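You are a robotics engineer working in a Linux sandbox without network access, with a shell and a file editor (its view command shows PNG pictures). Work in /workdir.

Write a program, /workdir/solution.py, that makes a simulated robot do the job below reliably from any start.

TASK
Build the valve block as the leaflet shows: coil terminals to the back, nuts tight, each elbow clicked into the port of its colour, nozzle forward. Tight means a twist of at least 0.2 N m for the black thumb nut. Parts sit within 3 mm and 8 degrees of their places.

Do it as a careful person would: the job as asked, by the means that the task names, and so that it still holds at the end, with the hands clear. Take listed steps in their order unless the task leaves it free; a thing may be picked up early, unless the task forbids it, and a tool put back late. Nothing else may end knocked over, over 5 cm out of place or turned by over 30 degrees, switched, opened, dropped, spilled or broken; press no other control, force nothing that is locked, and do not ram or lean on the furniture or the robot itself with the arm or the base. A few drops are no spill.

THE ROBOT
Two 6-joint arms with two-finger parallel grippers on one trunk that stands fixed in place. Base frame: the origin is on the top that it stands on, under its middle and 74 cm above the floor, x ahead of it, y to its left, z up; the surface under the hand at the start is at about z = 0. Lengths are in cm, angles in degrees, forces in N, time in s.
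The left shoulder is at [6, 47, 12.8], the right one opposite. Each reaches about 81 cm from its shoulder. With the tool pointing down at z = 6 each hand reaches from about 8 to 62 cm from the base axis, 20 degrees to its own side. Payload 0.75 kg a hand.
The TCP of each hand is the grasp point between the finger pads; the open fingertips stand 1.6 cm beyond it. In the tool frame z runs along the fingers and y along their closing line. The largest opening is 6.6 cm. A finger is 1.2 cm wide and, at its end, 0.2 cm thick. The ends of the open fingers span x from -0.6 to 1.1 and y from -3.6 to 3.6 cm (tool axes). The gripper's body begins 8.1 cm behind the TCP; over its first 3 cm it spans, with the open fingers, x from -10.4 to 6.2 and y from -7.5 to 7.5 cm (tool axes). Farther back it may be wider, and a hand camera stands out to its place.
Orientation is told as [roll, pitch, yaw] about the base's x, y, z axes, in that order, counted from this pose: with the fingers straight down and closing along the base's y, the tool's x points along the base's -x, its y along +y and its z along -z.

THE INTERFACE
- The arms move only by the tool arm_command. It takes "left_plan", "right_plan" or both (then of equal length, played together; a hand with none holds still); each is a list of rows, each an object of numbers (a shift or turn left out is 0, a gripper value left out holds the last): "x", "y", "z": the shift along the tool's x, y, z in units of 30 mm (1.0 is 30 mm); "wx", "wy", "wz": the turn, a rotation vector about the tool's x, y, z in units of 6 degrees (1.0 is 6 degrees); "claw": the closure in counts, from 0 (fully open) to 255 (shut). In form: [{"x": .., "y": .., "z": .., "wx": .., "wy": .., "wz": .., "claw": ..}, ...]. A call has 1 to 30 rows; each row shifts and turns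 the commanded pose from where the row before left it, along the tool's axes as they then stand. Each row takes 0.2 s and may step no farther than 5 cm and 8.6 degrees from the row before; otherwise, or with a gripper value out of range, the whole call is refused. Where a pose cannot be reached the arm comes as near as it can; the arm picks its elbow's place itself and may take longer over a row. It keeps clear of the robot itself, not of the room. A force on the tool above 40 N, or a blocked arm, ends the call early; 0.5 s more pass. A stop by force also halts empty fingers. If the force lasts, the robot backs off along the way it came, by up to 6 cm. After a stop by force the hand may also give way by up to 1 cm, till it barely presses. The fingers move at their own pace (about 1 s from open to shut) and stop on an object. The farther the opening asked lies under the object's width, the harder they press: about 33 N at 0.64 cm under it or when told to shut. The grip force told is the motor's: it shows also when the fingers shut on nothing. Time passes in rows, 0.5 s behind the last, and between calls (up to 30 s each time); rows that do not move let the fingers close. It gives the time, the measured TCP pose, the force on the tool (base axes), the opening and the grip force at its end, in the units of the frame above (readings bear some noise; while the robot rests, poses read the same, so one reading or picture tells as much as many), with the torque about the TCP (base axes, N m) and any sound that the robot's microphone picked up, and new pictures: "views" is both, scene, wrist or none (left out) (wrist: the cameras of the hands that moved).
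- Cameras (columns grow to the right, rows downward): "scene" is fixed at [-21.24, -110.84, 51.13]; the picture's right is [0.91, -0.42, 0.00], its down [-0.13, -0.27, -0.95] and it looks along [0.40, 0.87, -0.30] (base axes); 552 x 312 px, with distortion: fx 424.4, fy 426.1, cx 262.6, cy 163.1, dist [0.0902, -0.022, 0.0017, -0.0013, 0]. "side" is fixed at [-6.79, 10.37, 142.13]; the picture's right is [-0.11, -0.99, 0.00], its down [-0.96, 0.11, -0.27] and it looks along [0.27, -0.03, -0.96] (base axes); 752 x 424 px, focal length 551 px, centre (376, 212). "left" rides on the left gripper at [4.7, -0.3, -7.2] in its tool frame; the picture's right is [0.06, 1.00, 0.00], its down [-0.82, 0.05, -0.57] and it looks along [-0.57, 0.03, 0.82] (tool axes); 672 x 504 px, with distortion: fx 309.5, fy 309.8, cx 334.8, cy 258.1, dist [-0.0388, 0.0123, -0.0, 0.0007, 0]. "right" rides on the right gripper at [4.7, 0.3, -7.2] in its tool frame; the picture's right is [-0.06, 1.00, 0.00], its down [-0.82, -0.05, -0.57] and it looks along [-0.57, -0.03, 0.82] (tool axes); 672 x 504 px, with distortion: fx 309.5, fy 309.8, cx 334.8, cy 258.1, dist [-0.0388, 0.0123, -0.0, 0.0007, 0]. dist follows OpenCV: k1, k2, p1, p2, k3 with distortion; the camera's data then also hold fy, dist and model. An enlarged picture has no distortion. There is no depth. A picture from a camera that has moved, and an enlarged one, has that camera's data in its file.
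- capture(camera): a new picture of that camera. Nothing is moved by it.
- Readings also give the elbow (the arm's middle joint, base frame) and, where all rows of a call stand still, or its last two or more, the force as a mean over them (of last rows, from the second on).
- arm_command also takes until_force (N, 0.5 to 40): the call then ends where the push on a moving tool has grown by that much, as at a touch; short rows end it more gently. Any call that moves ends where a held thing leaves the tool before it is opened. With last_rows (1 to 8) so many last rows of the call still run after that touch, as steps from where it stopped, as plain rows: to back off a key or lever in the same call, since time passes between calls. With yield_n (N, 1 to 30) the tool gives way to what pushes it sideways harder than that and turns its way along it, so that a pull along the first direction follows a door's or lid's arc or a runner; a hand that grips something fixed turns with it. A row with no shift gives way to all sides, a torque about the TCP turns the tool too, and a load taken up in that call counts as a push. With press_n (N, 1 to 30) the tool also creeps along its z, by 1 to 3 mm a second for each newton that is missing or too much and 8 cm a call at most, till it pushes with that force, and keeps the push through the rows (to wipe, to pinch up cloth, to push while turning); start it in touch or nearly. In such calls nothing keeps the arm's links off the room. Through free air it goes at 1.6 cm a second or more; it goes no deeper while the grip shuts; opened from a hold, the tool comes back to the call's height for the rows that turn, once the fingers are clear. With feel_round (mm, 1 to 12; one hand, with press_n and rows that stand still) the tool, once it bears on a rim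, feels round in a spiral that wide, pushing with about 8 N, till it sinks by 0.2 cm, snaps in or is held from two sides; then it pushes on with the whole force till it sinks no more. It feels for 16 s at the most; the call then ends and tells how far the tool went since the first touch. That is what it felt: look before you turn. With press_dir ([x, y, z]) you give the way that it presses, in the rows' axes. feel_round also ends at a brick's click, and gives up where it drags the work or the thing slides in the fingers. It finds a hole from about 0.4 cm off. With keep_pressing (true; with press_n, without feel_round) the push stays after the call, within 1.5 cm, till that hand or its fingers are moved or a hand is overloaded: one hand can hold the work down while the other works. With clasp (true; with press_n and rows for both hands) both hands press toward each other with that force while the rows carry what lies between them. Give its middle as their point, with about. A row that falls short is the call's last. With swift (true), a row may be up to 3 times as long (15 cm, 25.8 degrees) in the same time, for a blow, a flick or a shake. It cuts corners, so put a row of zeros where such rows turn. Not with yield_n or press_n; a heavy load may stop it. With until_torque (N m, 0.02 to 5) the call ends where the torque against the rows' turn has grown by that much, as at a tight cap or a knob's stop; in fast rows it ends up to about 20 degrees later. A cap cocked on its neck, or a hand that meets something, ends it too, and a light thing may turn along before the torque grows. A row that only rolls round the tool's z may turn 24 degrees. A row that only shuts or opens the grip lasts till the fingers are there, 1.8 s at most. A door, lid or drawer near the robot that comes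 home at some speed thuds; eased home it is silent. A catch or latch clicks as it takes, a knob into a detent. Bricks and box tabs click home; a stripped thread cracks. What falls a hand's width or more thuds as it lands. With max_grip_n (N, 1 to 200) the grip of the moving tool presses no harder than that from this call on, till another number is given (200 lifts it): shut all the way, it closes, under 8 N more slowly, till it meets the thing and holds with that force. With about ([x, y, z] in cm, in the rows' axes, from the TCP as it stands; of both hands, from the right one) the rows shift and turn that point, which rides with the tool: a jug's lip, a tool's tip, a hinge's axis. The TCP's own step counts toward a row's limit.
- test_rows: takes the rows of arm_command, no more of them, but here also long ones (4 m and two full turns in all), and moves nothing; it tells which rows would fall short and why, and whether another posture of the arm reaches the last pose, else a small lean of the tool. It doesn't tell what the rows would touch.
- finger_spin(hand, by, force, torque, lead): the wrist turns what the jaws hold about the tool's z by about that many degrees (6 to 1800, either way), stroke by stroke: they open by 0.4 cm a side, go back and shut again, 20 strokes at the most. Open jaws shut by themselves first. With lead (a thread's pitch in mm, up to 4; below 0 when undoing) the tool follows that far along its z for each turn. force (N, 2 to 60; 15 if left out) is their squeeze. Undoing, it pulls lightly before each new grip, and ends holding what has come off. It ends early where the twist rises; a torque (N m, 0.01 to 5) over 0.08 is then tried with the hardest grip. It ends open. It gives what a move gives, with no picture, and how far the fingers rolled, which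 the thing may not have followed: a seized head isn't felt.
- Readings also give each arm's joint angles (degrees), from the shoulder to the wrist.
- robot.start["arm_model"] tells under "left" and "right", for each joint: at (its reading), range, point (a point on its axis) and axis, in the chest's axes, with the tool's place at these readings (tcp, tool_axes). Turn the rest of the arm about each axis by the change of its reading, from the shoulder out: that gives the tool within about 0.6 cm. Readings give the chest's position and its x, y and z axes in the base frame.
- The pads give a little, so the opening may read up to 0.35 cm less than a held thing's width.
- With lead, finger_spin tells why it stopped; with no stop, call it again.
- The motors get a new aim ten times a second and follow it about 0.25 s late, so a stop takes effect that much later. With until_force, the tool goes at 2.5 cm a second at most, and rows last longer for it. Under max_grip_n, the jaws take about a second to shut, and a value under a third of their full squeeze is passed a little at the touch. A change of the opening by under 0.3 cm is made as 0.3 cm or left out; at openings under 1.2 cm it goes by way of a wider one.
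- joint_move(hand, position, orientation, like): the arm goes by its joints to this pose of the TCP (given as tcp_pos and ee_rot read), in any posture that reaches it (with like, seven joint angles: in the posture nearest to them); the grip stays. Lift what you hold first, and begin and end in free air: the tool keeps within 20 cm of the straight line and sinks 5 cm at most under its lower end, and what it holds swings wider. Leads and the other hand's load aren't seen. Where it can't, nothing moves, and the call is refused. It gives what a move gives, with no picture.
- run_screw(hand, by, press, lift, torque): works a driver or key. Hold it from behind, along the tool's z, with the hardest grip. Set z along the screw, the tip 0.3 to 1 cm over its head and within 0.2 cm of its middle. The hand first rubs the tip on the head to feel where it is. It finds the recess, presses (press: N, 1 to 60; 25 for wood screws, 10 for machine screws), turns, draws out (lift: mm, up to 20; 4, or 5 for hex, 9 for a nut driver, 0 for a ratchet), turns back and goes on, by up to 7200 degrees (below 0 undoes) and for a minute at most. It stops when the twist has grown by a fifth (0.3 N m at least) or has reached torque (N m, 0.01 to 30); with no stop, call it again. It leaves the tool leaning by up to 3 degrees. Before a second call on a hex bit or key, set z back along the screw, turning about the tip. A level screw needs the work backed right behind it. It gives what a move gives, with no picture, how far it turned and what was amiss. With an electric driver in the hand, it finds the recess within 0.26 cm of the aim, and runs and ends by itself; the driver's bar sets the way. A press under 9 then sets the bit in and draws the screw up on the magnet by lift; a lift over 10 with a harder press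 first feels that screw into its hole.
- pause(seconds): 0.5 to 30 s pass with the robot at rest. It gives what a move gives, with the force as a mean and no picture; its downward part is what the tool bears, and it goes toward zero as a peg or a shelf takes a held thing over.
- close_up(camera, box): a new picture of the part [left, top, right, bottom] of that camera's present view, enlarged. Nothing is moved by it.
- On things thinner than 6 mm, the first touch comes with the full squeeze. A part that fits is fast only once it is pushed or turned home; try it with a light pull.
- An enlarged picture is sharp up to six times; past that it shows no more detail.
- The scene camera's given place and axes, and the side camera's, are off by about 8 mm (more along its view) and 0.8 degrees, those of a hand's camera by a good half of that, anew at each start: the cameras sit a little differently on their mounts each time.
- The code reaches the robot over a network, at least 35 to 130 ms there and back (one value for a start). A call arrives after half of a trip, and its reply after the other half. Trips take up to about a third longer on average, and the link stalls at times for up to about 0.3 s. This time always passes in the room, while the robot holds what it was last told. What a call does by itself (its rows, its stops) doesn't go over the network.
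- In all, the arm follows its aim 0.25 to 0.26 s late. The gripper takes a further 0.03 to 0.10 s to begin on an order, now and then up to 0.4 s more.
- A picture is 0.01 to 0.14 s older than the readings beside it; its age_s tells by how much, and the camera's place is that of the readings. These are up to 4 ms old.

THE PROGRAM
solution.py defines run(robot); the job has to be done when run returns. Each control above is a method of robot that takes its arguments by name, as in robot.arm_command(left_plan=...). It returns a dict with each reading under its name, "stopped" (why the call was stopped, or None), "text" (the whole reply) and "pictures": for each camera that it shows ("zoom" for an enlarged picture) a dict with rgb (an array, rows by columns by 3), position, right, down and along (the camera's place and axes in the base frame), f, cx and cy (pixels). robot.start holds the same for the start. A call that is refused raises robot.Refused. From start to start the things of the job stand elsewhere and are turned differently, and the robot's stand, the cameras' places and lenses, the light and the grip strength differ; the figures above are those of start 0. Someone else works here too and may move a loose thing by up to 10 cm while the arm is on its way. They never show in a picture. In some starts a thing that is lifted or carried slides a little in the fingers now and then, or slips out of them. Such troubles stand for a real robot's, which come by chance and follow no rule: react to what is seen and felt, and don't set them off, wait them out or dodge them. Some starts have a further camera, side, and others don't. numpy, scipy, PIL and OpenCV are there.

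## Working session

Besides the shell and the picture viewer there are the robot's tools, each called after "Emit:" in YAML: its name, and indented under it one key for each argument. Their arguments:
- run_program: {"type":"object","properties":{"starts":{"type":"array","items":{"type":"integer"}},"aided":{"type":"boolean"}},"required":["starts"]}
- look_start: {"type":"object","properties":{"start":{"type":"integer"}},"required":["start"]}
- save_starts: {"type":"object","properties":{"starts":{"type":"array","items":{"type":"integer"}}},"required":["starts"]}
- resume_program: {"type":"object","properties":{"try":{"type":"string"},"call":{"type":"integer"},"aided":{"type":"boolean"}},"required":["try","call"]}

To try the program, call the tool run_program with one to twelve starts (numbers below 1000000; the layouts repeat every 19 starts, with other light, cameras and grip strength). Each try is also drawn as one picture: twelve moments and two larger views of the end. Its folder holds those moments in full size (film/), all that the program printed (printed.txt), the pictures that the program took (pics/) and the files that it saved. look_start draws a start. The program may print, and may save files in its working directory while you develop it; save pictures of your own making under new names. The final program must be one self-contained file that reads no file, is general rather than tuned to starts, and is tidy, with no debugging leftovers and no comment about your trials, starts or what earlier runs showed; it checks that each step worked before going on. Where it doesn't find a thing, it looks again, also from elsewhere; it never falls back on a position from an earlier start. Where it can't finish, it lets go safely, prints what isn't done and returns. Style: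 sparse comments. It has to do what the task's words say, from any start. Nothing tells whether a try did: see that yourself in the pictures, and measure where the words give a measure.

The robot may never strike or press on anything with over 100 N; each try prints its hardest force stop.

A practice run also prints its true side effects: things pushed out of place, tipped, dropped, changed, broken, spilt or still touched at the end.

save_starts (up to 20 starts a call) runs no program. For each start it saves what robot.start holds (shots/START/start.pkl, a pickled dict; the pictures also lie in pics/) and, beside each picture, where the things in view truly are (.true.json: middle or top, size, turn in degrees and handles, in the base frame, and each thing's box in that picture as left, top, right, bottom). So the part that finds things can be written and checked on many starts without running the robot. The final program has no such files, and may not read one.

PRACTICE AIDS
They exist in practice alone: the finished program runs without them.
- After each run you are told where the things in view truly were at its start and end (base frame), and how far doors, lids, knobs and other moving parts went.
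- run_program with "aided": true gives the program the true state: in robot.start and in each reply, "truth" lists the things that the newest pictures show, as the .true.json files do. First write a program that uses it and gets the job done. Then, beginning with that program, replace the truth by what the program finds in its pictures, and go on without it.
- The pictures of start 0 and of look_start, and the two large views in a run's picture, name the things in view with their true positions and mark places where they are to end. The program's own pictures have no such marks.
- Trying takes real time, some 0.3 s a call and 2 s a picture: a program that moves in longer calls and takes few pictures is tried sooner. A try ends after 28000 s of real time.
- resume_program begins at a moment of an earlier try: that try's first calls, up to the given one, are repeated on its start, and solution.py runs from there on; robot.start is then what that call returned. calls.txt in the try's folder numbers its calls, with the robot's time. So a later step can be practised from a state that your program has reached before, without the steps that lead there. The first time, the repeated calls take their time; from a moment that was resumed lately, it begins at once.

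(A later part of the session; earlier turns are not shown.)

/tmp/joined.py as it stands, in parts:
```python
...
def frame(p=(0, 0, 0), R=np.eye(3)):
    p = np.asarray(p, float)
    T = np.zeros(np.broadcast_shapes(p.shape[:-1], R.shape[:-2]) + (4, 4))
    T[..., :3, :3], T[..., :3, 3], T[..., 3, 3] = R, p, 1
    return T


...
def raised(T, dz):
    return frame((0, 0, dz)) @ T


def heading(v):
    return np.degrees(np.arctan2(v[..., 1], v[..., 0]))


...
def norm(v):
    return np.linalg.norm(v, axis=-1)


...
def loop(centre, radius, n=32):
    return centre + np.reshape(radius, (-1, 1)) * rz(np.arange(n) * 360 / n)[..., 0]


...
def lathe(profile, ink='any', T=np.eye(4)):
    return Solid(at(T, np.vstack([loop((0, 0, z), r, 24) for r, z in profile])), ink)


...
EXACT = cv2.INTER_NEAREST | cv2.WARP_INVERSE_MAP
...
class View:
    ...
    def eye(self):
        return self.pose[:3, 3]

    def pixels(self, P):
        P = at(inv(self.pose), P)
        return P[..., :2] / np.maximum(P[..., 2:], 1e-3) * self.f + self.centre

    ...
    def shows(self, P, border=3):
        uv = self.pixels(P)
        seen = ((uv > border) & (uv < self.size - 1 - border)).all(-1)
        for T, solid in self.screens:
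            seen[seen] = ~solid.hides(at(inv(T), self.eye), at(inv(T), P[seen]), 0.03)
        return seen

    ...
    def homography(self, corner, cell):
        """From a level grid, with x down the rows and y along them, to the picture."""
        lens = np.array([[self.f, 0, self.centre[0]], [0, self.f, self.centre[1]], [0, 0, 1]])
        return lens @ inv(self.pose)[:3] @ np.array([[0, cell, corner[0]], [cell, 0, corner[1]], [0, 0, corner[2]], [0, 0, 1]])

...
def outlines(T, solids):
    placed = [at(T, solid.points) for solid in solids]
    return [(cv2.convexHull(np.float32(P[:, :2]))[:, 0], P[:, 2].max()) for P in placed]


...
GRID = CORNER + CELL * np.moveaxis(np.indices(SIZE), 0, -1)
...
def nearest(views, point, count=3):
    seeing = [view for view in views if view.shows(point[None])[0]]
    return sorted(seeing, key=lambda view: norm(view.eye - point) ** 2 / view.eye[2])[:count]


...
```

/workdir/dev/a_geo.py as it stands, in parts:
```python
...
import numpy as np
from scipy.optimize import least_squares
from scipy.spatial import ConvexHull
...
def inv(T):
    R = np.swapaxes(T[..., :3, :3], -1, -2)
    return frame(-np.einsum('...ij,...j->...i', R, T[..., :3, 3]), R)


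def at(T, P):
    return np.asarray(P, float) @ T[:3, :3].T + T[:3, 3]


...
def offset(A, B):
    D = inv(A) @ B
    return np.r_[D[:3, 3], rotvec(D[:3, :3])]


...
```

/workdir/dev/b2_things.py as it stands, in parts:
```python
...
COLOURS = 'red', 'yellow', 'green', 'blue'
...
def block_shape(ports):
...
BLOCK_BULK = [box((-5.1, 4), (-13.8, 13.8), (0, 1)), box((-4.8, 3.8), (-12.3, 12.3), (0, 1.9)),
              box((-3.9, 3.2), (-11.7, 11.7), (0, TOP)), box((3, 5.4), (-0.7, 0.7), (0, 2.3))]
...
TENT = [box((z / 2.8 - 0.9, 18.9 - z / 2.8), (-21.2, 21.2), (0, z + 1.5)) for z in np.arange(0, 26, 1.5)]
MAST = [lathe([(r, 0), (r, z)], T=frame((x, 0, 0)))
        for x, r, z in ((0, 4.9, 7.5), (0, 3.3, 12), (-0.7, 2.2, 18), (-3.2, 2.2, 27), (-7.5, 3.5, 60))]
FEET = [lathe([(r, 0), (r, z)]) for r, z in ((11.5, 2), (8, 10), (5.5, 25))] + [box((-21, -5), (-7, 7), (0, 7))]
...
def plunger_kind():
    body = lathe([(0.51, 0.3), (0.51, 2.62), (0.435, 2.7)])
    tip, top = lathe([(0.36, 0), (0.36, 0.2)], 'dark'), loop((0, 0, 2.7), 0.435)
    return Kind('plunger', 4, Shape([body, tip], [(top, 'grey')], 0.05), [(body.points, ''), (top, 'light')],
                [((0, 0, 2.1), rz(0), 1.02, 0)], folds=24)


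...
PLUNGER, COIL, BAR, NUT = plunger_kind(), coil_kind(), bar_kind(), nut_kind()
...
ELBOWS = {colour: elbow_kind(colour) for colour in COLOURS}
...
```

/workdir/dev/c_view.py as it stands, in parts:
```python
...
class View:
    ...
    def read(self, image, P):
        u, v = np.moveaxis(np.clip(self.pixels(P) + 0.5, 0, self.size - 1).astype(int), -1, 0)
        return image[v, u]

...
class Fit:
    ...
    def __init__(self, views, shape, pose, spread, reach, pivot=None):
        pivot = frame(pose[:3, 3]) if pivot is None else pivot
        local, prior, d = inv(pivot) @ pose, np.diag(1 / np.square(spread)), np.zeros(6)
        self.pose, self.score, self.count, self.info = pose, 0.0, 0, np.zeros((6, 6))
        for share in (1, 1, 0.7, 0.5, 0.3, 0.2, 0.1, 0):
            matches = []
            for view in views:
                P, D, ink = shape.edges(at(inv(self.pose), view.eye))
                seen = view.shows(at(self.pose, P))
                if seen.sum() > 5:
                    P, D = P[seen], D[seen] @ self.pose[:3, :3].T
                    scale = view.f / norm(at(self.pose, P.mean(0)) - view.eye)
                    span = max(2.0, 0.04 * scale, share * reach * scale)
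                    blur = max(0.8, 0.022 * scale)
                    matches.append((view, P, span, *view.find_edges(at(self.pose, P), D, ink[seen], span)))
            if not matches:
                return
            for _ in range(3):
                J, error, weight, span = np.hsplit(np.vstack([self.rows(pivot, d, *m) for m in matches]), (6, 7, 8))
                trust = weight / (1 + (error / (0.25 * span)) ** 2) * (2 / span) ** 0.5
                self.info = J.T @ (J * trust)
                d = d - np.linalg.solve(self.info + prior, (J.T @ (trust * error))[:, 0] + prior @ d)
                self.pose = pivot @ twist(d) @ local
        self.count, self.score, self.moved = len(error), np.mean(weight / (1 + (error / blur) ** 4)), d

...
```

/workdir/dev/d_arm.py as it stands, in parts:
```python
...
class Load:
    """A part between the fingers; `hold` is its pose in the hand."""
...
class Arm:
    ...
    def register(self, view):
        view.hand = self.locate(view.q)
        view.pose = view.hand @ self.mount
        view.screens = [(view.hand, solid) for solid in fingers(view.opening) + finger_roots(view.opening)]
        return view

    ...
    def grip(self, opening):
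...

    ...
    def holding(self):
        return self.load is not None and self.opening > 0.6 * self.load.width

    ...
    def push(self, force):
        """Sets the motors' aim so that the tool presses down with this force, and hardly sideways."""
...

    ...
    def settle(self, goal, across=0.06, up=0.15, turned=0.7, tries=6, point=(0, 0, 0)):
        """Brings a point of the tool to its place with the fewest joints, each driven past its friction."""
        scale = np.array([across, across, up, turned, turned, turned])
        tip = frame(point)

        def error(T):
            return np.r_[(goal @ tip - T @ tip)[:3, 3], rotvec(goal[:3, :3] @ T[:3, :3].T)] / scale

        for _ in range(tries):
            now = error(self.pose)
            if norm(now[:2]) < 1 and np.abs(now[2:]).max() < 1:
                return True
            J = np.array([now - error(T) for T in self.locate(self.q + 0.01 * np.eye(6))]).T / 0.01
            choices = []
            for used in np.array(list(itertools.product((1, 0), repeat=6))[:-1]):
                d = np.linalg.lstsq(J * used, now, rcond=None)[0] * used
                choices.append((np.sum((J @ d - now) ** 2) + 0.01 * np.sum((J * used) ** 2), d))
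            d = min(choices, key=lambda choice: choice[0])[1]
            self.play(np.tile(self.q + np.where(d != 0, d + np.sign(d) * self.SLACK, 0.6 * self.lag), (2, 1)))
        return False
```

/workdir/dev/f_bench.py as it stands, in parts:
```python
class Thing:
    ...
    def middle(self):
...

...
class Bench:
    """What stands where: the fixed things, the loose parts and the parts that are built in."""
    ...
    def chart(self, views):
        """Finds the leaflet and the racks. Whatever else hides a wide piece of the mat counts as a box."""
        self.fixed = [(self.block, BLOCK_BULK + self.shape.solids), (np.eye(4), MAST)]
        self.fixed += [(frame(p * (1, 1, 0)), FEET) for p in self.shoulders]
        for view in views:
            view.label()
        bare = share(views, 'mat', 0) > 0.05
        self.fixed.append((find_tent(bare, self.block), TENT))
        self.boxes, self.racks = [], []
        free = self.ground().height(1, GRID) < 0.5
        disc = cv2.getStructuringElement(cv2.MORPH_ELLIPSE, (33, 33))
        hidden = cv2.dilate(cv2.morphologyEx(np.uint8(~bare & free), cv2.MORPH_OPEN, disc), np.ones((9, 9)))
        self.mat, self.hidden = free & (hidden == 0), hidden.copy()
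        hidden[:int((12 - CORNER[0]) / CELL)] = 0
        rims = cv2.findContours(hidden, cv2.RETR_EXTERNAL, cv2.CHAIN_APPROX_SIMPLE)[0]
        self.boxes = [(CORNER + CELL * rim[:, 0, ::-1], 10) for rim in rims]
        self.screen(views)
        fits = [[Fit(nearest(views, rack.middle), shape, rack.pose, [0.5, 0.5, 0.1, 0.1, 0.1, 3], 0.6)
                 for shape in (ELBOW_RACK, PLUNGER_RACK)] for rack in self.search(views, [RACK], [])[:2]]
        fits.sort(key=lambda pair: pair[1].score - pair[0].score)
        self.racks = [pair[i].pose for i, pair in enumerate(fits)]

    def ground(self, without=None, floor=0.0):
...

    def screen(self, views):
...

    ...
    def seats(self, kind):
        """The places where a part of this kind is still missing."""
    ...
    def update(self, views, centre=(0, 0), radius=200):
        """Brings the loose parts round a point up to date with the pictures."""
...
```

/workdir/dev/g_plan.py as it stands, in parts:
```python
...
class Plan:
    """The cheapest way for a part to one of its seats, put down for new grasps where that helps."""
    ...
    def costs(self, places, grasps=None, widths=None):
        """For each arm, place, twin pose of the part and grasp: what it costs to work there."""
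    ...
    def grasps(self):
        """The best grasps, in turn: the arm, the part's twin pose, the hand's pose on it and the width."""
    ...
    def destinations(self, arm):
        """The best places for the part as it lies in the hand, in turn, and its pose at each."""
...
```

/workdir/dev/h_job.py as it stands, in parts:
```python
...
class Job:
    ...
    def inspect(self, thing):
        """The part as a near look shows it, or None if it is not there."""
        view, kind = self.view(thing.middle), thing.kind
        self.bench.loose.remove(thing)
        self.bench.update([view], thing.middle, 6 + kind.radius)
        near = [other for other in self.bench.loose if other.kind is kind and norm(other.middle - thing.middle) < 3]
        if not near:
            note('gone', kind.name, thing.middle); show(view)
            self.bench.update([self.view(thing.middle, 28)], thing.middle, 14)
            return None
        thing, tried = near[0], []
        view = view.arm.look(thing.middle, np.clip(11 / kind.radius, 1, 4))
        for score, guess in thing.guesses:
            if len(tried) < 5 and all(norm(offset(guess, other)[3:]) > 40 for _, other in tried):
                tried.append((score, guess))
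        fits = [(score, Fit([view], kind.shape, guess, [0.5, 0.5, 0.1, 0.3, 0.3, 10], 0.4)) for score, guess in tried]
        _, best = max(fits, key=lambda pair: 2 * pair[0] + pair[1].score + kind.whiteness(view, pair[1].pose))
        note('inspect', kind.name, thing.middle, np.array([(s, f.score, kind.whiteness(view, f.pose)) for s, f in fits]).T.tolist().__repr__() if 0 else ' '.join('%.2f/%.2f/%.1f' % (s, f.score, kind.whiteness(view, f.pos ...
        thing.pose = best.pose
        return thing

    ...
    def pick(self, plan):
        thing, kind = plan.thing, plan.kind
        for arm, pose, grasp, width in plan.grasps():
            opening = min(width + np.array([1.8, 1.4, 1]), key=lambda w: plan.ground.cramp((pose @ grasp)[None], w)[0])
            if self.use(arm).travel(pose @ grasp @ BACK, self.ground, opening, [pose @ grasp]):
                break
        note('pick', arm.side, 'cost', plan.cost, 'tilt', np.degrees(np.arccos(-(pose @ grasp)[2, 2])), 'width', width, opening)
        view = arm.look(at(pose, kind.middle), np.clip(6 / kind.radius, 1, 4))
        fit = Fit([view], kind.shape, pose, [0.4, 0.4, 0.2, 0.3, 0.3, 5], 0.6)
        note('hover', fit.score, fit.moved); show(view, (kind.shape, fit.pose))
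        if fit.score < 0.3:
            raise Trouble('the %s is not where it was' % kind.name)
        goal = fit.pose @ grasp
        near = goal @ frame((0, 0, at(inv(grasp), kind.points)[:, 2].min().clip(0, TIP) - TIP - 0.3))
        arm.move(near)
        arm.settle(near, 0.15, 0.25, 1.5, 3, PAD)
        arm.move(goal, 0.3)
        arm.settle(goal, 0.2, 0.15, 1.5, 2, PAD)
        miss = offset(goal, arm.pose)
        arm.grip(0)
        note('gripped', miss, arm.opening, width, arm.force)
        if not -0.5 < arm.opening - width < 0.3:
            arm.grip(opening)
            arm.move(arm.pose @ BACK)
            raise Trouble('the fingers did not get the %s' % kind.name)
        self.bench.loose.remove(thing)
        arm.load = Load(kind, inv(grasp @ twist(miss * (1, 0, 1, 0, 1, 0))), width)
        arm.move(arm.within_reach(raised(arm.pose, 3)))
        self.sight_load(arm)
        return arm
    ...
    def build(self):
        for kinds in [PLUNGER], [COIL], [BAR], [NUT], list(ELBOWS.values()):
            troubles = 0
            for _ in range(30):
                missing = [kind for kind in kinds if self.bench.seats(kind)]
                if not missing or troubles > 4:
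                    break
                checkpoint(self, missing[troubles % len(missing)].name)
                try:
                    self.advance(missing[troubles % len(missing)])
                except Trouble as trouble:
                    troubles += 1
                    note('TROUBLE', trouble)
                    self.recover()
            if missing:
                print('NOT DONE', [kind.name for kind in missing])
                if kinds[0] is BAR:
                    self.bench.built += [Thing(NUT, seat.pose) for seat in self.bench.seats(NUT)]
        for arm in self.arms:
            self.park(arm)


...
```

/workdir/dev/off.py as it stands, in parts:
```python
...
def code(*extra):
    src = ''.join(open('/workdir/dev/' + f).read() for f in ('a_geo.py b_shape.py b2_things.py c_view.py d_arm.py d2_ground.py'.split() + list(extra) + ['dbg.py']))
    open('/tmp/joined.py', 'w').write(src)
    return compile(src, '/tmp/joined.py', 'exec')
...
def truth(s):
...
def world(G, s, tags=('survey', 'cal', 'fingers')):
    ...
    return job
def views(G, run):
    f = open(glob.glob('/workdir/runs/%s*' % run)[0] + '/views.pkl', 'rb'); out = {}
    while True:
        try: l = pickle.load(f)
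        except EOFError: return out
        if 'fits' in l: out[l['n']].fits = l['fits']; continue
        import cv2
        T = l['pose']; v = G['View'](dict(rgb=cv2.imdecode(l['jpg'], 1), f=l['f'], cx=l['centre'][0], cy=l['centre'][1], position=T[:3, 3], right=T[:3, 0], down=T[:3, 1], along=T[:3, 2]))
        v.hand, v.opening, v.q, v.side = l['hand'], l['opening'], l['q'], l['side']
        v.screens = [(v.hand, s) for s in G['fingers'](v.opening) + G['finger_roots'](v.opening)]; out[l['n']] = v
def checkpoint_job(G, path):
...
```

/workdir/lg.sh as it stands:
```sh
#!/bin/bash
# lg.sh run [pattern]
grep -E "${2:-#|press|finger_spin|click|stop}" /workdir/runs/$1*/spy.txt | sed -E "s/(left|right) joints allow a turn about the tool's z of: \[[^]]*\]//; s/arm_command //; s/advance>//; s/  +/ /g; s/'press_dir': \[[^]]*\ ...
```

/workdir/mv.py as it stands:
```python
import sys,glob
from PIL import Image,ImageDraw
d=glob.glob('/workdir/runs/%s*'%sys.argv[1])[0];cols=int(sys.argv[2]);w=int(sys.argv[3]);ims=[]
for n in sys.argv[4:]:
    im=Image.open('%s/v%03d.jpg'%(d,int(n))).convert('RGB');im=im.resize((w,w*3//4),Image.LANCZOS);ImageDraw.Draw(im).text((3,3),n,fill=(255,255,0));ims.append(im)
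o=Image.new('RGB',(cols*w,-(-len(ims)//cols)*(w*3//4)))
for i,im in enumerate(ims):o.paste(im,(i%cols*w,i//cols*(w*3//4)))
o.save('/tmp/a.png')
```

```bash
cd /workdir; ./lg.sh 033_start0 '#' 200 | head -60; ./lg.sh 033_start9 '#|stopped' 260
```

```text
 # 82 === checkpoint plunger
 # 88 inspect plunger [17.08 24.52 1.35] 0.94/0.87/0.0 [ 0.07 -0.03 -0.13 -0.2 -0.39 -6.62]
 # 90 pick left cost 0.21 tilt 0.44 width 1.02 2.82
 # 91 hover 0.79 [ 0.06 -0.03 -0.09 0.04 0.03 -1.75]
 # 96 gripped [-0.03 -0.14 -0.03 0.19 -0.25 0.1 ] 0.87 1.02 [-1.3 0.8 1.6]
 # 98 in hand 0.83 [ 0.04 0.01 -0.19 -0.2 1.13 0.06]
 # 101 in hand 0.77 [-0.03 -0. 0.01 0.07 -1.83 0. ]
 # 102 target 0.88 456 [-0.01 -0. 0.04 -0.05 -0.38 0.07]
 # 107 INSERTED 0: 0.4 -0.8 -0.08 -1.2 F1; 0: 0.3 0.0 -0.00 -5.8 F1; 0: 0.1 0.0 -0.04 -13.8 F1; -0.08
 # 111 left 0.29 [ 0. -0.09 -0.27 -1.26 1.15 1.01]
 # 111 === checkpoint plunger
 # 115 inspect plunger [29.88 37.2 1.35] 0.98/0.80/0.0 [ -0.02 0.02 -0.04 0.18 0.38 -14.61]
 # 117 pick left cost 0.6 tilt 9.61 width 1.02 2.82
 # 118 hover 0.84 [ 0.15 -0.03 -0.16 -0.19 -0.61 -3.41]
 # 122 gripped [ 0.17 0.05 0.09 -0.25 -0.27 0.53] 0.84 1.02 [-0.9 0.4 0.2]
 # 124 in hand 0.96 [ 0.07 0.01 -0.32 -0.74 1.03 0.06]
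 # 127 in hand 0.9 [-0. 0. 0. 0.17 0.15 -0.16]
 # 131 left 0.48 [ 0.35 0.13 -0.22 -1.38 0.82 2.08]
 # 131 === checkpoint plunger
 # 135 inspect plunger [28.28 4.32 1.35] 0.78/0.35/0.0 [ 0.08 -0.03 -0.09 0.12 -0.26 -4.86]
 # 139 pick right cost 0.22 tilt 0.29 width 1.02 2.82
 # 140 hover 0.9 [-0.1 0.05 -0.01 0.37 0.25 0.09]
 # 146 gripped [-0.06 0. -0.03 -0. -0.18 0.06] 0.84 1.02 [1.2 4.1 4.5]
 # 148 in hand 0.92 [ 0.03 0. -0.1 -0.52 1.37 0.16]
 # 151 in hand 0.78 [-0.02 -0. 0. 0.24 -1.78 -0.03]
 # 152 target 0.86 439 [ 0.01 -0. -0. 0.05 0.09 -0.03]
 # 157 INSERTED 0: 0.4 -0.0 -0.04 -4.1 F-1; 0: -0.1 0.1 -0.01 -12.5 F2; 0.05
 # 161 left 0.31 [-0.02 0.03 -0.11 0.13 -0.28 -0.22]
 # 161 === checkpoint plunger
 # 161 TROUBLE no view of the point [-4. -4. 1.]
 # 161 === checkpoint plunger
 # 161 TROUBLE no view of the point [-4. -4. 1.]
 # 161 === checkpoint plunger
 # 161 TROUBLE no view of the point [-4. -4. 1.]
 # 161 === checkpoint plunger
 # 161 TROUBLE no view of the point [-4. -4. 1.]
 # 161 === checkpoint plunger
 # 161 TROUBLE no view of the point [-4. -4. 1.]
 # 161 === checkpoint coil
 # 165 inspect coil [49.46 -6.21 1.4 ] 0.73/0.85/0.8 0.69/0.75/0.1 0.68/0.80/0.3 0.64/0.79/0.3 0.58/0.23/0.4 [-0.03 -0.02 -0.01 -0.06 0.09 -1.88]
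 # 169 pick left cost 6.7 tilt 30.01 width 2.8 3.8
 # 170 hover 0.54 [ 0.07 -0.08 0.03 -1.23 -0.81 0.08]
 # 177 gripped [-0.13 -0.04 -0.08 0.04 0.06 0.12] 2.75 2.8 [-1.5 2. 1.7]
 # 179 in hand 0.58 [ 0.03 0.01 0.01 0.39 -0.06 -0.63]
 # 182 in hand 0.64 [-0.01 -0. -0.02 -0.74 1.92 -0.09]
 # 183 target 0.85 327 [-0.01 -0. 0.02 0.08 0.01 0.01]
 # 191 INSERTED 0: 0.3 -0.0 0.17 -0.5 F-0; 0: 0.0 -0.6 0.15 -1.7 F2; 0: 0.0 -0.8 0.14 -1.7 F0; 0: 0.0 -0.5 -0.28 -4.2 F2; 0: 0.0 -0.0 -0.24 -12.8 F3; 0: 0.3 -0.0 -0.21 -22.4 F2; 0.06
 # 195 left 0.58 [ 0.06 0.06 -0.09 -0.12 -1.7 -2.87]
 # 195 === checkpoint coil
 # 199 inspect coil [38.69 38.63 1.4 ] 0.68/0.94/1.0 0.61/0.85/0.3 0.60/0.88/0.3 0.60/0.88/0.4 0.52/0.20/0.7 [ 0.04 -0.04 0. -0.19 -0.05 3.71]
 # 201 pick left cost 1.59 tilt 9.83 width 2.8 4.6
 # 202 hover 0.79 [-0.04 -0. -0.04 -0.16 -0.02 0.06]
 # 205 gripped [-0.04 -0.11 0.01 0.37 -0.05 0.2 ] 2.75 2.8 [-0.3 -0.2 3.3]
 # 206 TROUBLE the coil slipped out of the fingers
 # 210 === checkpoint coil
 # 214 inspect coil [55.59 29.94 1.4 ] 0.75/0.84/1.0 0.68/0.75/0.2 0.67/0.77/0.3 0.67/0.78/0.2 0.60/0.18/0.7 [-0.08 0.07 0.05 0.02 -0.06 5.77]
 # 217 pick left cost 2.87 tilt 0.07 width 2.8 4.6
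 # 218 hover 0.78 [-0.05 -0.01 -0.01 -0.05 -0.16 -0.08]
 # 223 gripped [-0.04 -0.13 -0.04 0.87 -0.5 0. ] 2.73 2.8 [-5.1 2. 0.1]
 # 225 in hand 0.71 [ 0.17 0.01 -0.03 -0.18 0.13 -0.13]
 # 82 === checkpoint plunger
 # 88 inspect plunger [ 2.32 20.6 1.35] 0.97/0.75/0.0 [ 0.04 -0. 0.06 -0.24 0.02 8.41]
 # 90 pick left cost 4.94 tilt 30.04 width 1.02 2.82
 # 91 hover 0.6 [-0.41 -0.08 -1.47 -0.2 1.71 -2.51]
98 146.3 pick>grip {'left_plan': 1} [2.92, 19.24, 2.15] [-2.1, 33.5, 12.3] [0.7, -0.6, 0.7] 2.74 stopped in row 1 (left hand): the force on the tool passed its limit at 47 N (the readings are from after the stop); the commanded pose is now the measured one
 # 98 gripped [-0.15 -0.13 -0.38 0.44 -0.13 -0.49] 2.74 1.02 [ 0.7 -0.6 0.7]
 # 100 TROUBLE the fingers did not get the plunger
 # 100 === checkpoint plunger
 # 106 inspect plunger [17. -7.68 1.35] 0.93/0.54/0.0 [ 0.17 0.07 0.02 -0.12 -0.81 2.67]
 # 108 pick right cost 0.62 tilt 0.82 width 1.02 2.82
 # 109 hover 0.93 [-0.12 0. -0.08 0.78 0.8 -2.56]
 # 112 gripped [ 0.06 0.03 0.02 -0.23 0.03 0.44] 0.86 1.02 [0.6 2. 3.5]
 # 114 in hand 0.92 [ 0.03 0. -0.11 0.4 1.66 0.08]
 # 117 in hand 0.76 [-0.04 -0. 0.03 0.1 -2.05 0.02]
 # 118 target 0.86 476 [-0.04 -0.02 -0.02 0.13 0.07 0. ]
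 # 127 INSERTED 0: 1.7 2.5 -0.20 5.1 F1; 0: 0.1 1.2 -0.10 2.4 F2; 0: -0.8 0.0 -0.19 -0.1 F3; 0: -0.4 -0.0 0.32 -0.5 F3; 0: 0.1 0.1 0.43 -3.7 F2; 0: 0.4 -0.2 0.34 -7.5 F3; 0: 0.7 -0.0 0.35 -11.0 F2; 0.2
 # 131 left 0.28 [-0.02 -0. -0.05 0.42 0.17 0.44]
 # 131 === checkpoint plunger
 # 137 inspect plunger [ 9.2 15.92 1.35] 0.96/0.85/0.0 [ -0.04 0.06 -0.01 0.18 0.67 -29.82]
 # 139 pick left cost 1.98 tilt 20.6 width 1.02 2.82
 # 140 hover 0.54 [-0.01 0.04 -1.63 -0. 0.01 1.26]
145 203.5 pick>grip {'left_plan': 1} [9.48, 14.83, 2.23] [-2.3, 23.6, 7.9] [-0.8, -0.8, 0.2] 1.72 stopped in row 1 (left hand): the force on the tool passed its limit at 40 N (the readings are from after the stop); the commanded pose is now the measured one
 # 145 gripped [ 0.02 -0.07 -0.37 0.19 0.42 -0.03] 1.72 1.02 [-0.8 -0.8 0.2]
 # 147 TROUBLE the fingers did not get the plunger
 # 147 === checkpoint plunger
 # 151 inspect plunger [ 2.2 20.8 1.35] 0.96/0.69/0.0 [ 0.01 0.03 -0.03 0.04 0.45 -5.93]
 # 153 pick left cost 4.97 tilt 30.43 width 1.02 2.82
 # 154 hover 0.63 [-0.35 -0.05 -1.4 -0.42 1.31 -0.28]
160 218.1 pick>settle>play>play {'left_plan': 2} [2.72, 19.72, 2.15] [-1.4, 33.8, 15.7] [0.8, 2.8, 4.0] 2.81 stopped in row 2 (left hand): the force on the tool passed its limit at 42 N (the readings are from after the stop); the commanded pose is now the meas
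 # 161 gripped [-0. 0.06 -0.35 0. 0.23 -0.25] 0.89 1.02 [-0.1 -0.4 1.6]
 # 163 in hand 0.52 [-0.04 0.03 -0.59 0.02 0.57 0.02]
 # 166 in hand 0.54 [-0.01 -0.01 0. -0.04 -0.25 -0.01]
 # 170 left 0.69 [-0.14 0.13 -0.73 3.53 1.63 0.79]
 # 170 === checkpoint plunger
 # 174 inspect plunger [20. 27.88 1.35] 0.93/0.64/0.0 [ 0.06 -0.04 -0.05 -0.05 -0.75 -10.79]
 # 176 pick left cost 0.3 tilt 0.75 width 1.02 2.82
 # 177 hover 0.81 [-0.01 -0.02 0.01 -0.2 0.82 -8.88]
 # 180 gripped [-0.09 -0.05 -0.08 0.3 -0.33 -0.44] 0.86 1.02 [ 1.4 -0.4 5.1]
 # 182 in hand 0.75 [ 0.19 0. -0.22 -0.41 -1.93 -0.09]
 # 185 in hand 0.74 [-0.1 0. 0.18 0.07 1.72 -0.11]
 # 186 target 0.87 474 [-0.02 -0.01 -0. -0.03 0.06 0.02]
 # 195 INSERTED 0: -0.4 0.1 0.36 0.3 F1; 0: 0.2 0.3 0.33 -0.7 F-1; 0: 0.9 0.0 0.18 -2.8 F1; 0: 1.3 0.0 0.24 -4.8 F1; 0: -0.2 -0.1 0.14 -9.7 F2; 0: 0.1 -0.1 -0.56 -15.4 F7; -0.24
 # 199 left 0.33 [ 0.02 0.02 -0. -0.06 0.54 -0.06]
 # 199 === checkpoint plunger
 # 203 inspect plunger [ 9.2 15.88 1.35] 0.97/0.86/0.0 [-0.04 0.01 0.02 0.57 0.42 19.9 ]
 # 205 pick left cost 2.5 tilt 20.47 width 1.02 2.82
 # 206 hover 0.54 [ 0.01 0.05 -1.65 -0. 0.01 1.48]
211 276.7 pick>grip {'left_plan': 1} [9.64, 14.66, 2.26] [-2.3, 23.4, 12.8] [-1.0, 0.2, 0.3] 0.89 stopped in row 1 (left hand): the force on the tool passed its limit at 40 N (the readings are from after the stop); the commanded pose is now the measured one
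 # 211 gripped [-0.15 -0.14 -0.43 0.52 0.04 -0.26] 0.89 1.02 [-1. 0.2 0.3]
 # 213 in hand 0.68 [-0.48 0.06 1.42 -1.53 2.86 -0.28]
 # 216 in hand 0.36 [-0.42 0.02 0.38 0.98 11.29 0.05]
 # 217 target 0.86 509 [-0.01 0. 0.01 0. 0.39 -0.11]
```

```bash
cd /workdir; python3 mv.py 033_start9 4 400 91 140 206 213 216 163 109 114
```

```text
(no output)
```

View /tmp/a.png

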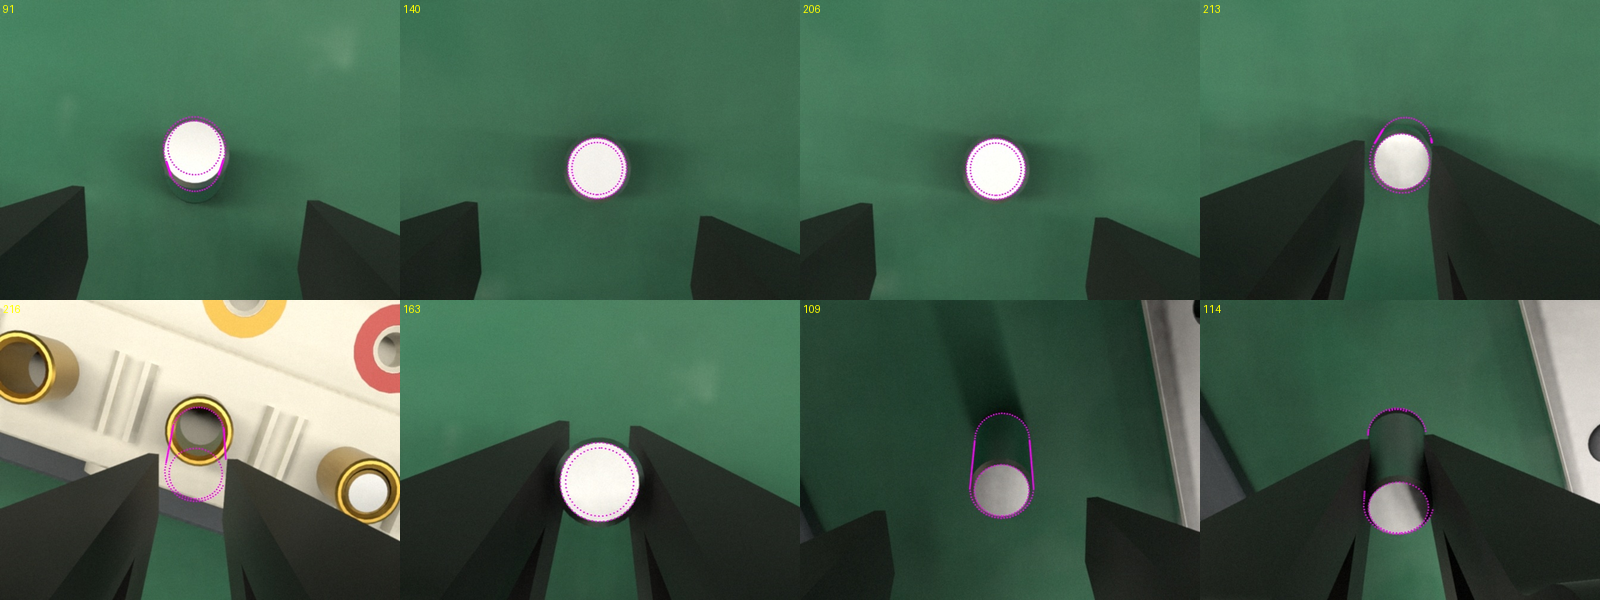

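```bash
cd /workdir/dev; cat >> off.py <<'E'
def survey(G, run, upto=None):
    """The job of a run after its survey, and the views of that survey."""
    d = glob.glob('/workdir/runs/%s*' % run)[0]
    n = min(int(os.path.basename(p)[2:-4]) for p in glob.glob(d + '/cp*.pkl'))
    job = checkpoint_job(G, d + '/cp%d.pkl' % n); arms = {a.side: a for a in job.arms}
    V = [v for k, v in views(G, run, n).items() if k <= n]
    for v in V: v.arm = arms[v.side]; v.arm.register(v)
    return job, V
ALL = ('c2_find.py', 'f_bench.py', 'g_plan.py', 'h_job.py')
E
sed -i 's/^def views(G, run):/def views(G, run, upto=9999):/; s/^        if .fits. in l: out/        if l["n"] > upto: return out\n&/' off.py
cat > t20.py <<'E'
from off import *
exec(code(*ALL))
job,V=survey(globals(),sys.argv[1]);b=job.bench
print([(t.kind.name,t.middle[:2].round(),round(t.score,2)) for t in b.loose if t.kind is PLUNGER])
b.screen(V)
PAL=np.uint8([(0,0,0),(0,90,40),(60,60,60),(255,255,255),(200,170,120),(255,128,0),(255,0,0),(255,255,0),(0,255,0),(0,0,255)])
rows=[]
for xy in sys.argv[2:]:
    p=np.r_[eval(xy),2.7];top=[];bot=[]
    for v in V:
        if v.shows(p[None])[0]:
            u=v.pixels(p);s=v.f/norm(p-v.eye)
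            M=np.float32([[s*6/100,0,u[0]-s*3],[0,s*6/100,u[1]-s*3]])
            top.append(cv2.warpAffine(v.raw,M,(100,100),flags=cv2.WARP_INVERSE_MAP|1));bot.append(cv2.warpAffine(PAL[v.labels],M,(100,100),flags=EXACT))
    im=np.vstack([np.hstack(top),np.hstack(bot)]);rows.append(np.pad(im[:,:1600],((0,4),(0,max(1600-im.shape[1],0)),(0,0))))
cv2.imwrite('/tmp/a.png',np.vstack(rows)[...,::-1])
E
python3 t20.py 033_start0 29.2,14.9 48.5,14.1 29.8,37.2
```

```text
[('plunger', array([17., 24.]), 0.95), ('plunger', array([30., 37.]), 0.88), ('plunger', array([-4., -4.]), 0.87), ('plunger', array([29., 15.]), 0.85), ('plunger', array([-4.,  4.]), 0.84), ('plunger', array([49., 14.]), 0.7)]
```

View /tmp/a.png

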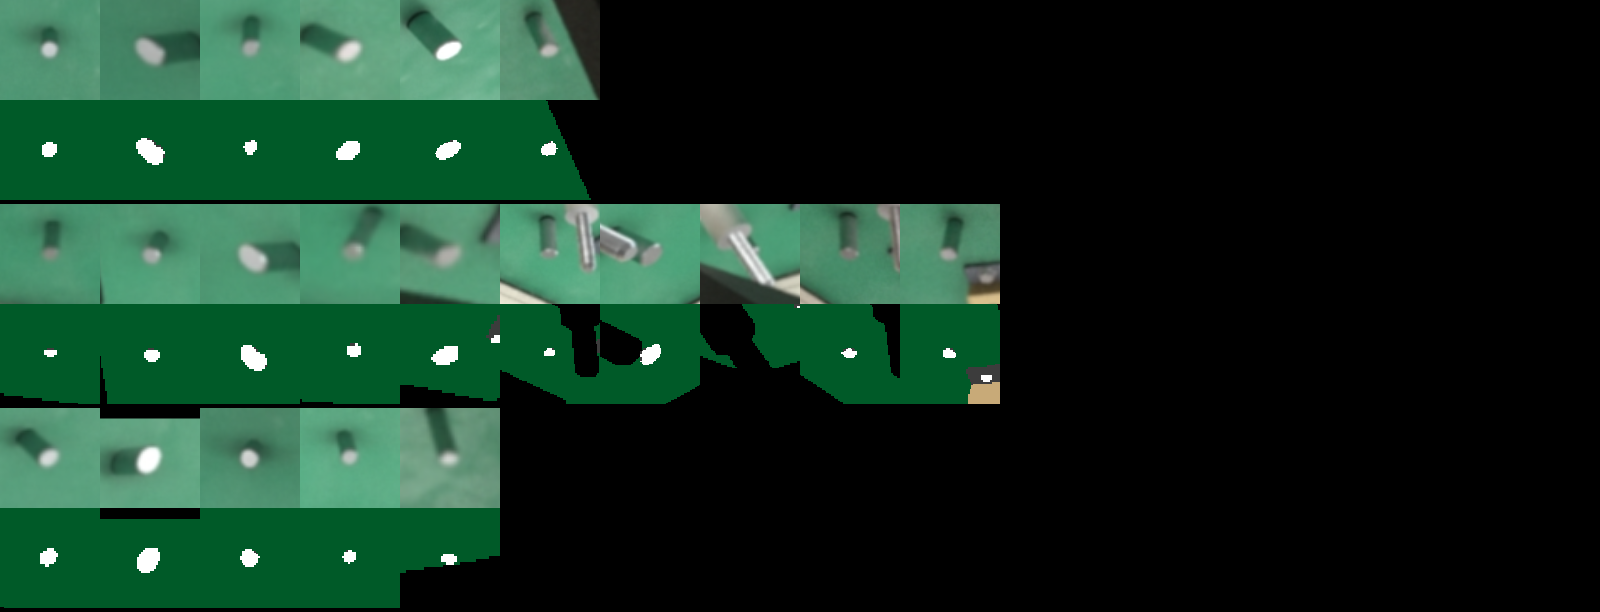

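```bash
cd /workdir/dev; python3 - <<'E'
s=open('c_view.py').read()
s=s.replace("""                d = d - np.linalg.solve(self.info + prior, (J.T @ (trust * error))[:, 0] + prior @ d)
""","""                A = np.linalg.cholesky(self.info + prior)
                b = np.linalg.solve(A, self.info @ d - (J.T @ (trust * error))[:, 0])
                d = lsq_linear(A.T, b, np.outer((-2.5, 2.5), spread), 'bvls').x
""")
open('c_view.py','w').write(s)
s=open('a_geo.py').read()
s=s.replace("import least_squares","import least_squares, lsq_linear")
open('a_geo.py','w').write(s)
s=open('b2_things.py').read()
s=s.replace("body = lathe([(0.51, 0.3), (0.51, 2.62), (0.435, 2.7)])","body = lathe([(0.51, 0.3), (0.51, 2.62), (0.435, 2.7)], 'dark')")
open('b2_things.py','w').write(s)
s=open('d_arm.py').read()
s=s.replace("""            d = min(choices, key=lambda choice: choice[0])[1]
""","""            d = min(choices, key=lambda choice: choice[0])[1]
            d /= max(np.abs(d).sum() / 4, 1)
""")
s=s.replace("""            if norm(now[:2]) < 1 and np.abs(now[2:]).max() < 1:
                return True
""","""            if norm(now[:2]) < 1 and np.abs(now[2:]).max() < 1 or norm(self.force) > 12:
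                return
""").replace("""0.6 * self.lag), (2, 1)))
        return False
""","""0.6 * self.lag), (2, 1)))
""")
s=s.replace("        return self.load is not None and self.opening > 0.6 * self.load.width","        squeezing = self.reply[self.side + '_grip_force'] > 5\n        return self.load is not None and self.opening > 0.6 * self.load.width and squeezing")
open('d_arm.py','w').write(s)
s=open('f_bench.py').read()
s=s.replace("self.mat, self.hidden = free & (hidden == 0), hidden.copy()","self.mat, self.hidden = free & (hidden == 0) & (GRID[..., 0] > -3), hidden.copy()")
open('f_bench.py','w').write(s)
s=open('h_job.py').read()
s=s.replace("""        view, kind = self.view(thing.middle), thing.kind
        self.bench.loose.remove(thing)
""","""        self.bench.loose.remove(thing)
        view, kind = self.view(thing.middle), thing.kind
""")
s=s.replace("[0.4, 0.4, 0.2, 0.3, 0.3, 5], 0.6)","[0.4, 0.4, 0.1, 0.3, 0.3, 5], 0.6)")
s=s.replace("""        miss = offset(goal, arm.pose)
        arm.grip(0)
""","""        if arm.force[2] > 7:
            arm.push(3)
        miss = offset(goal, arm.pose)
        arm.grip(0)
""")
s=s.replace("if not -0.5 < arm.opening - width < 0.3:","if arm.reply['stopped'] or not -0.4 < arm.opening - width < 0.2:")
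s=s.replace("except Trouble as trouble:","except (Trouble, self.robot.Refused) as trouble:")
open('h_job.py','w').write(s)
E
cat > t12.py <<'E'
from off import *
exec(code(*ALL))
def bench(job):
    b=Bench([a.chain.shoulder for a in job.arms]);b.block,b.ports,b.shape=job.block,COLOURS,block_shape(COLOURS);return b
if __name__=='__main__':
  for s in map(int,sys.argv[1:]):
    job=world(globals(),s,('survey','cal'));t0=time.time()
    b=bench(job);b.chart(job.views);t1=time.time();b.update(job.views)
    T=[t for t in truth(s) if any(k in t['name'] for k in('nut','coil','plunger','bar','elbow'))]
    line='%d %.0fs racks %s'%(s,time.time()-t1,[round(at(inv(b.block),r[:3,3])[1]) for r in b.racks]);sc={};bad=[]
    for th in b.loose:
        m=[t for t in T if th.kind.name.split()[0] in t['name'] and th.kind.name.split()[-1] in t['name'] and norm(th.middle[:2]-t['centre'][:2])<1.4]
        if not m: bad.append('%s %s %.2f'%(th.kind.name,th.middle[:2].round(),th.score));continue
        T.remove(m[0]);sc.setdefault(th.kind.name.split()[-1][0],[]).append(th.score)
    print(line,*['%s%.2f'%(k,min(v)) for k,v in sorted(sc.items())],'extra',bad[:5],'missed',[(t['name'].split()[-1],t['centre'][:2]) for t in T],flush=True)
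    pickle.dump(dict(loose=[(t.kind.name,t.pose,t.score) for t in b.loose],racks=b.racks,boxes=b.boxes,tent=b.fixed[-1][0],mat=b.mat),open('/tmp/found%d.pkl'%s,'wb'))
E
(python3 t12.py 0 1 2 3 4 5 6 7 8 9 > /tmp/o1 2>&1 &  python3 t12.py 10 11 12 13 14 15 16 17 18 > /tmp/o2 2>&1; wait); cat /tmp/o1 /tmp/o2
```

```text
0 11s racks [-27, 27] b0.72 c0.73 e0.77 n0.82 p0.80 extra [] missed []
1 10s racks [-27, 28] b0.80 c0.67 e0.84 n0.88 p0.87 extra [] missed []
2 11s racks [-28, 27] b0.77 c0.74 e0.83 n0.87 p0.78 extra ['bar [29. 59.] 0.79', 'plunger [31.  7.] 0.60'] missed []
3 10s racks [-27, 28] b0.82 c0.75 e0.83 n0.85 p0.88 extra ['nut [ 56. -39.] 0.54'] missed []
4 11s racks [-27, 27] b0.72 c0.60 e0.82 n0.85 p0.86 extra ['coil [ 42. -46.] 0.59'] missed []
5 9s racks [-28, 27] b0.79 c0.62 e0.72 n0.85 p0.81 extra ['plunger [ 39. -63.] 0.57', 'plunger [ 41. -44.] 0.50'] missed []
6 8s racks [-27, 27] b0.75 c0.66 e0.74 n0.83 p0.86 extra ['coil [ 42. -40.] 0.46', 'plunger [61. 40.] 0.66'] missed [('plunger', [34.4, -0.7])]
7 10s racks [-27, 27] b0.63 c0.65 e0.81 n0.84 p0.82 extra [] missed []
8 8s racks [-27, 27] b0.71 c0.75 e0.85 n0.85 p0.82 extra ['plunger [31. 12.] 0.84'] missed []
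9 12s racks [-28, 28] b0.72 c0.71 e0.72 n0.78 p0.72 extra [] missed []
10 10s racks [-27, 27] b0.76 c0.64 e0.84 n0.78 p0.83 extra ['blue elbow [47. 50.] 0.54'] missed []
11 10s racks [-27, 27] b0.73 c0.69 e0.83 n0.84 p0.79 extra ['plunger [37. 19.] 0.54'] missed []
12 14s racks [-27, 27] b0.82 c0.73 e0.79 n0.81 p0.78 extra ['nut [ 56. -49.] 0.47', 'plunger [20. 22.] 0.97'] missed []
13 14s racks [-27, 28] b0.69 c0.72 e0.70 n0.85 p0.82 extra ['bar [57. 61.] 0.47', 'blue elbow [56. 48.] 0.57'] missed []
14 10s racks [-27, 27] b0.80 c0.55 e0.78 n0.86 p0.78 extra [] missed []
15 9s racks [-28, 27] b0.69 c0.74 e0.80 n0.88 p0.67 extra [] missed []
16 12s racks [-28, 27] b0.68 c0.68 e0.69 n0.86 p0.80 extra ['plunger [ 51. -44.] 0.57'] missed []
17 12s racks [-27, 27] b0.80 c0.65 e0.70 n0.84 p0.90 extra ['plunger [58. 16.] 0.53'] missed [('plunger', [51.3, 38.0])]
18 9s racks [-27, 28] b0.61 c0.69 e0.64 n0.86 p0.89 extra [] missed []
```

```bash
cd /workdir/dev; cp /tmp/found*.pkl . ; cat > t15.py <<'E'
from t12 import *
K={k.name:k for k in [PLUNGER,COIL,BAR,NUT,*ELBOWS.values()]}
def load(s):
    job=world(globals(),s,());f=pickle.load(open('found%d.pkl'%s,'rb'));b=bench(job)
    b.fixed=[(b.block,BLOCK_BULK+b.shape.solids),(np.eye(4),MAST)]+[(frame(p*(1,1,0)),FEET) for p in b.shoulders]+[(f['tent'],TENT)]
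    b.boxes,b.racks,b.mat=f['boxes'],f['racks'],f['mat']
    b.loose=[t for t in (Thing(K[n],P,c) for n,P,c in f['loose']) if abs(t.middle[1])<52 and (t.score>.62 or any(norm(t.middle[:2]-u['centre'][:2])<1.6 for u in truth(s)))]
    return job,b
if __name__=='__main__':
  for s in map(int,sys.argv[1:]):
    job,b=load(s);line='%d'%s;t0=time.time()
    for kinds in [PLUNGER],[COIL],[BAR],[NUT],list(ELBOWS.values()):
        todo=[t for t in b.loose if t.kind in kinds];fails=0
        while todo:
            th=todo.pop(0);kind=th.kind;seats=b.seats(kind)
            if not seats: continue
            p=Plan(job.arms,b,th,seats);c=p.cost
            if np.isfinite(c):
                arm,P,g,w=next(p.grasps());arm.load=Load(kind,inv(g),w);pl,_=next(p.destinations(arm));fails=0
                line+=' %s%.0f%s'%(kind.name.split()[-1][0],c,'' if pl.final else 'R' if pl.depth else '*')
                if pl.final: seats=[pl]
            elif fails<len(todo): todo.append(th);fails+=1;continue
            else: line+=' [%s %s take %.0f]'%(kind.name,th.middle[:2].round(),p.takes.min())
            b.loose.remove(th);b.built.append(Thing(kind,raised(seats[0].pose,-seats[0].drop)))
    print(line,'%.0fs'%(time.time()-t0),flush=True)
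E
(python3 t15.py 0 1 2 3 4 5 6 7 8 9 > /tmp/o1 2>&1 &  python3 t15.py 10 11 12 13 14 15 16 17 18 > /tmp/o2 2>&1; wait); cat /tmp/o1 /tmp/o2
```

```text
0 p0 p1 p2 p3 c7 c2 c2 c7* b3 n5 n1 e18* e18* e24* e13R 20s
1 p0 p1 p1 p1 c5 c7 c2 c3 b2 n1 n5* e12R e12R e11R e18* 13s
2 p0 p1 p2 p7 c3 c4 c2 c8* b2 n1 n15* e13R [yellow elbow [ 35. -21.] take inf] 4s
3 p0 p0 p0 p1 c1 c1 c1 c4 b2 n1 [nut [ 39. -19.] take 0] e13R e23* e23R e22R 16s
4 p2 p0 p0 p1 c1 c2 c2 c5 b16* n8* n1 e19* e12R e18* [red elbow [ 25. -19.] take 0] 14s
5 p0 p0 p0 p1 c1 c1 c2 c2 b4 n9* n1 e13R e19* e19* [red elbow [ 39. -37.] take 1] 17s
6 p0 p1 p1 [plunger [61. 40.] take inf] c9 c1 c6 c2 [bar [11.  6.] take inf] n6* n1 e19* e22* e19* e19* 18s
7 p0 p0 p0 p2 c4 c1 c4 c3 b2 n1 n1 e11R e13R e19* e14R 19s
8 p1 p0 p2 p3 c1 c3 c3 c11 [bar [12. -1.] take inf] n1 n16* e12R e20* e18* e18* 18s
9 p5 p2 p1 p5 c1 c3 c2 c7* b16* n7* n3 e17* e14R e17* e13R 16s
10 p1 p0 p0 p1 c3 c1 c8 c6 b4 n1 n6* e20* e12R e12R e18* 16s
11 p2 p1 p1 p8 c2 c2 c3 c6 b2 n7 n6* e14R e17* e12R e13R 11s
12 p0 p0 p1 p2 c1 c3 c3 c7* [bar [50.  5.] take inf] n1 n5* e18* e12R e22* e18* 16s
13 p0 p1 p2 p4 c11* c2 c6 c7* b3 n1 n6* e15R e12R e17* e18* 18s
14 p0 p0 p0 p1 c10 c5 c1 c3 b3 n1 n6* e12R e18* e18* [red elbow [ 37. -18.] take inf] 10s
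15 p0 p0 p0 p5 c2 c1 c3 c2 b4 n9* n1 e18* e19* e12R [red elbow [ 37. -20.] take 0] 11s
16 p0 p1 p1 p1 c1 c1 c2 c2 b2 n1 n5* e21* e29* e1 e1 11s
17 p2 p0 p0 c9 c1 c3 c2 b14* n1 n8* e21* e13R e2 [red elbow [ 27. -15.] take 1] 12s
18 p0 p1 p1 p2 c13 c10* c2 c2 [bar [ 8. -5.] take inf] n7* n3 e20* e14R e18* [red elbow [ 26. -18.] take 3] 9s
```

```bash
cd /workdir/dev; cat > t21.py <<'E'
from t15 import *
for s in range(19):
    job,b=load(s);line='%d block %s %.0f tent %.0f |'%(s,b.block[:2,3].round(),heading(b.block[:,0]),at(inv(b.block),b.fixed[-1][0][:3,3])[0])
    for kind in PLUNGER,COIL,BAR,NUT,*ELBOWS.values():
        seats=b.seats(kind)
        if kind is NUT or 'elbow' in kind.name:
            p=Plan.__new__(Plan);p.arms,p.bench,p.kind,p.ground=job.arms,b,kind,b.ground()
            c=p.costs(seats).min((2,3));line+=' %s %s'%(kind.name[0],' '.join('%.0f/%.0f'%tuple(x) for x in c.T).replace('inf','-'))
        if 'elbow' not in kind.name: b.built+=[Thing(kind,raised(q.pose,-q.drop)) for q in seats]
    print(line)
E
python3 t21.py
```

```text
0 block [41. -0.] -0 tent 15 | n 1/- -/1 r 1/3 y 1/2 g 2/1 b 3/1
1 block [31. -0.] 0 tent 8 | n 1/- -/1 r 1/1 y 1/1 g 1/1 b 1/1
2 block [ 26. -10.] 0 tent 14 | n 1/1 -/1 r 2/1 y 2/1 g -/1 b -/1
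3 block [41. 10.] -0 tent 16 | n 1/- -/- r 1/- y 1/- g 1/5 b 1/2
4 block [26.  5.] 0 tent 15 | n 1/- 2/1 r 1/- y 1/2 g 1/1 b 1/1
5 block [26.  5.] 0 tent 15 | n 1/- 2/1 r 1/- y 1/2 g 1/1 b 3/1
6 block [26. 10.] 0 tent 16 | n 1/- 1/1 r 1/- y 1/- g 1/3 b 1/4
7 block [31. -0.] 0 tent 16 | n 1/- -/1 r 1/1 y 1/1 g 1/1 b 1/1
8 block [26. -5.] 0 tent 15 | n 1/2 -/1 r 3/1 y 1/1 g 2/1 b -/1
9 block [26. -5.] 0 tent 16 | n 1/2 -/1 r 1/1 y 1/1 g 1/1 b -/1
10 block [31.  0.] 0 tent 14 | n 1/- -/1 r 1/1 y 1/1 g 1/1 b 1/1
11 block [31.  0.] -0 tent 8 | n 1/- -/1 r 1/1 y 1/1 g 1/1 b 1/1
12 block [41. -0.] -0 tent 14 | n 1/- -/1 r 1/3 y 1/1 g 2/1 b 3/1
13 block [41. -0.] -0 tent 15 | n 1/- -/1 r 1/3 y 1/1 g 2/1 b 3/1
14 block [31. -0.] 0 tent 14 | n 1/- -/1 r 1/1 y 1/1 g 1/1 b 1/1
15 block [26.  5.] 0 tent 15 | n 1/- 2/1 r 1/- y 1/2 g 1/1 b 1/2
16 block [36.  5.] -0 tent 16 | n 1/- -/1 r 1/- y 1/3 g 1/1 b 1/1
17 block [26.  5.] 0 tent 13 | n 1/- 2/1 r 1/- y 1/1 g 1/1 b 2/1
18 block [21. -0.] -0 tent 14 | n 1/- -/1 r 4/- y 1/1 g 4/1 b -/4
```

```bash
cd /workdir/dev; cat > t22.py <<'E'
from t15 import *
ims=[]
for s,x,y,r in [(2,35,-21,9),(14,37,-18,9),(6,34.4,-0.7,9),(17,51.3,38,9),(6,11,6,17),(8,12,-1,17),(18,8,-5,17),(12,50,5,17)]:
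    job=world(globals(),s,('survey','cal'));p=np.array([x,y,1.])
    v=nearest(job.views,p,9); v=min(v,key=lambda v:norm(v.eye[:2]-p[:2])/v.eye[2]-.5*v.shows(loop(p,r*.6)).mean())
    im=cv2.warpPerspective(v.raw,v.homography((x-r,y-r,1),r/200),(400,400),flags=cv2.WARP_INVERSE_MAP|1)[::-1,::-1].copy()
    _,b=load(s)
    for T,solids in b.fixed:
        for rim,top in outlines(T,solids[:5]): cv2.polylines(im,[np.int32(400-(rim-(x-r,y-r))[:,::-1]*200/r)],True,(255,0,255))
    cv2.putText(im,str(s),(5,20),0,.7,(255,255,0),2);ims.append(im)
cv2.imwrite('/tmp/a.png',np.vstack([np.hstack(ims[:4]),np.hstack(ims[4:])])[...,::-1])
E
python3 t22.py
```

```text
(no output)
```

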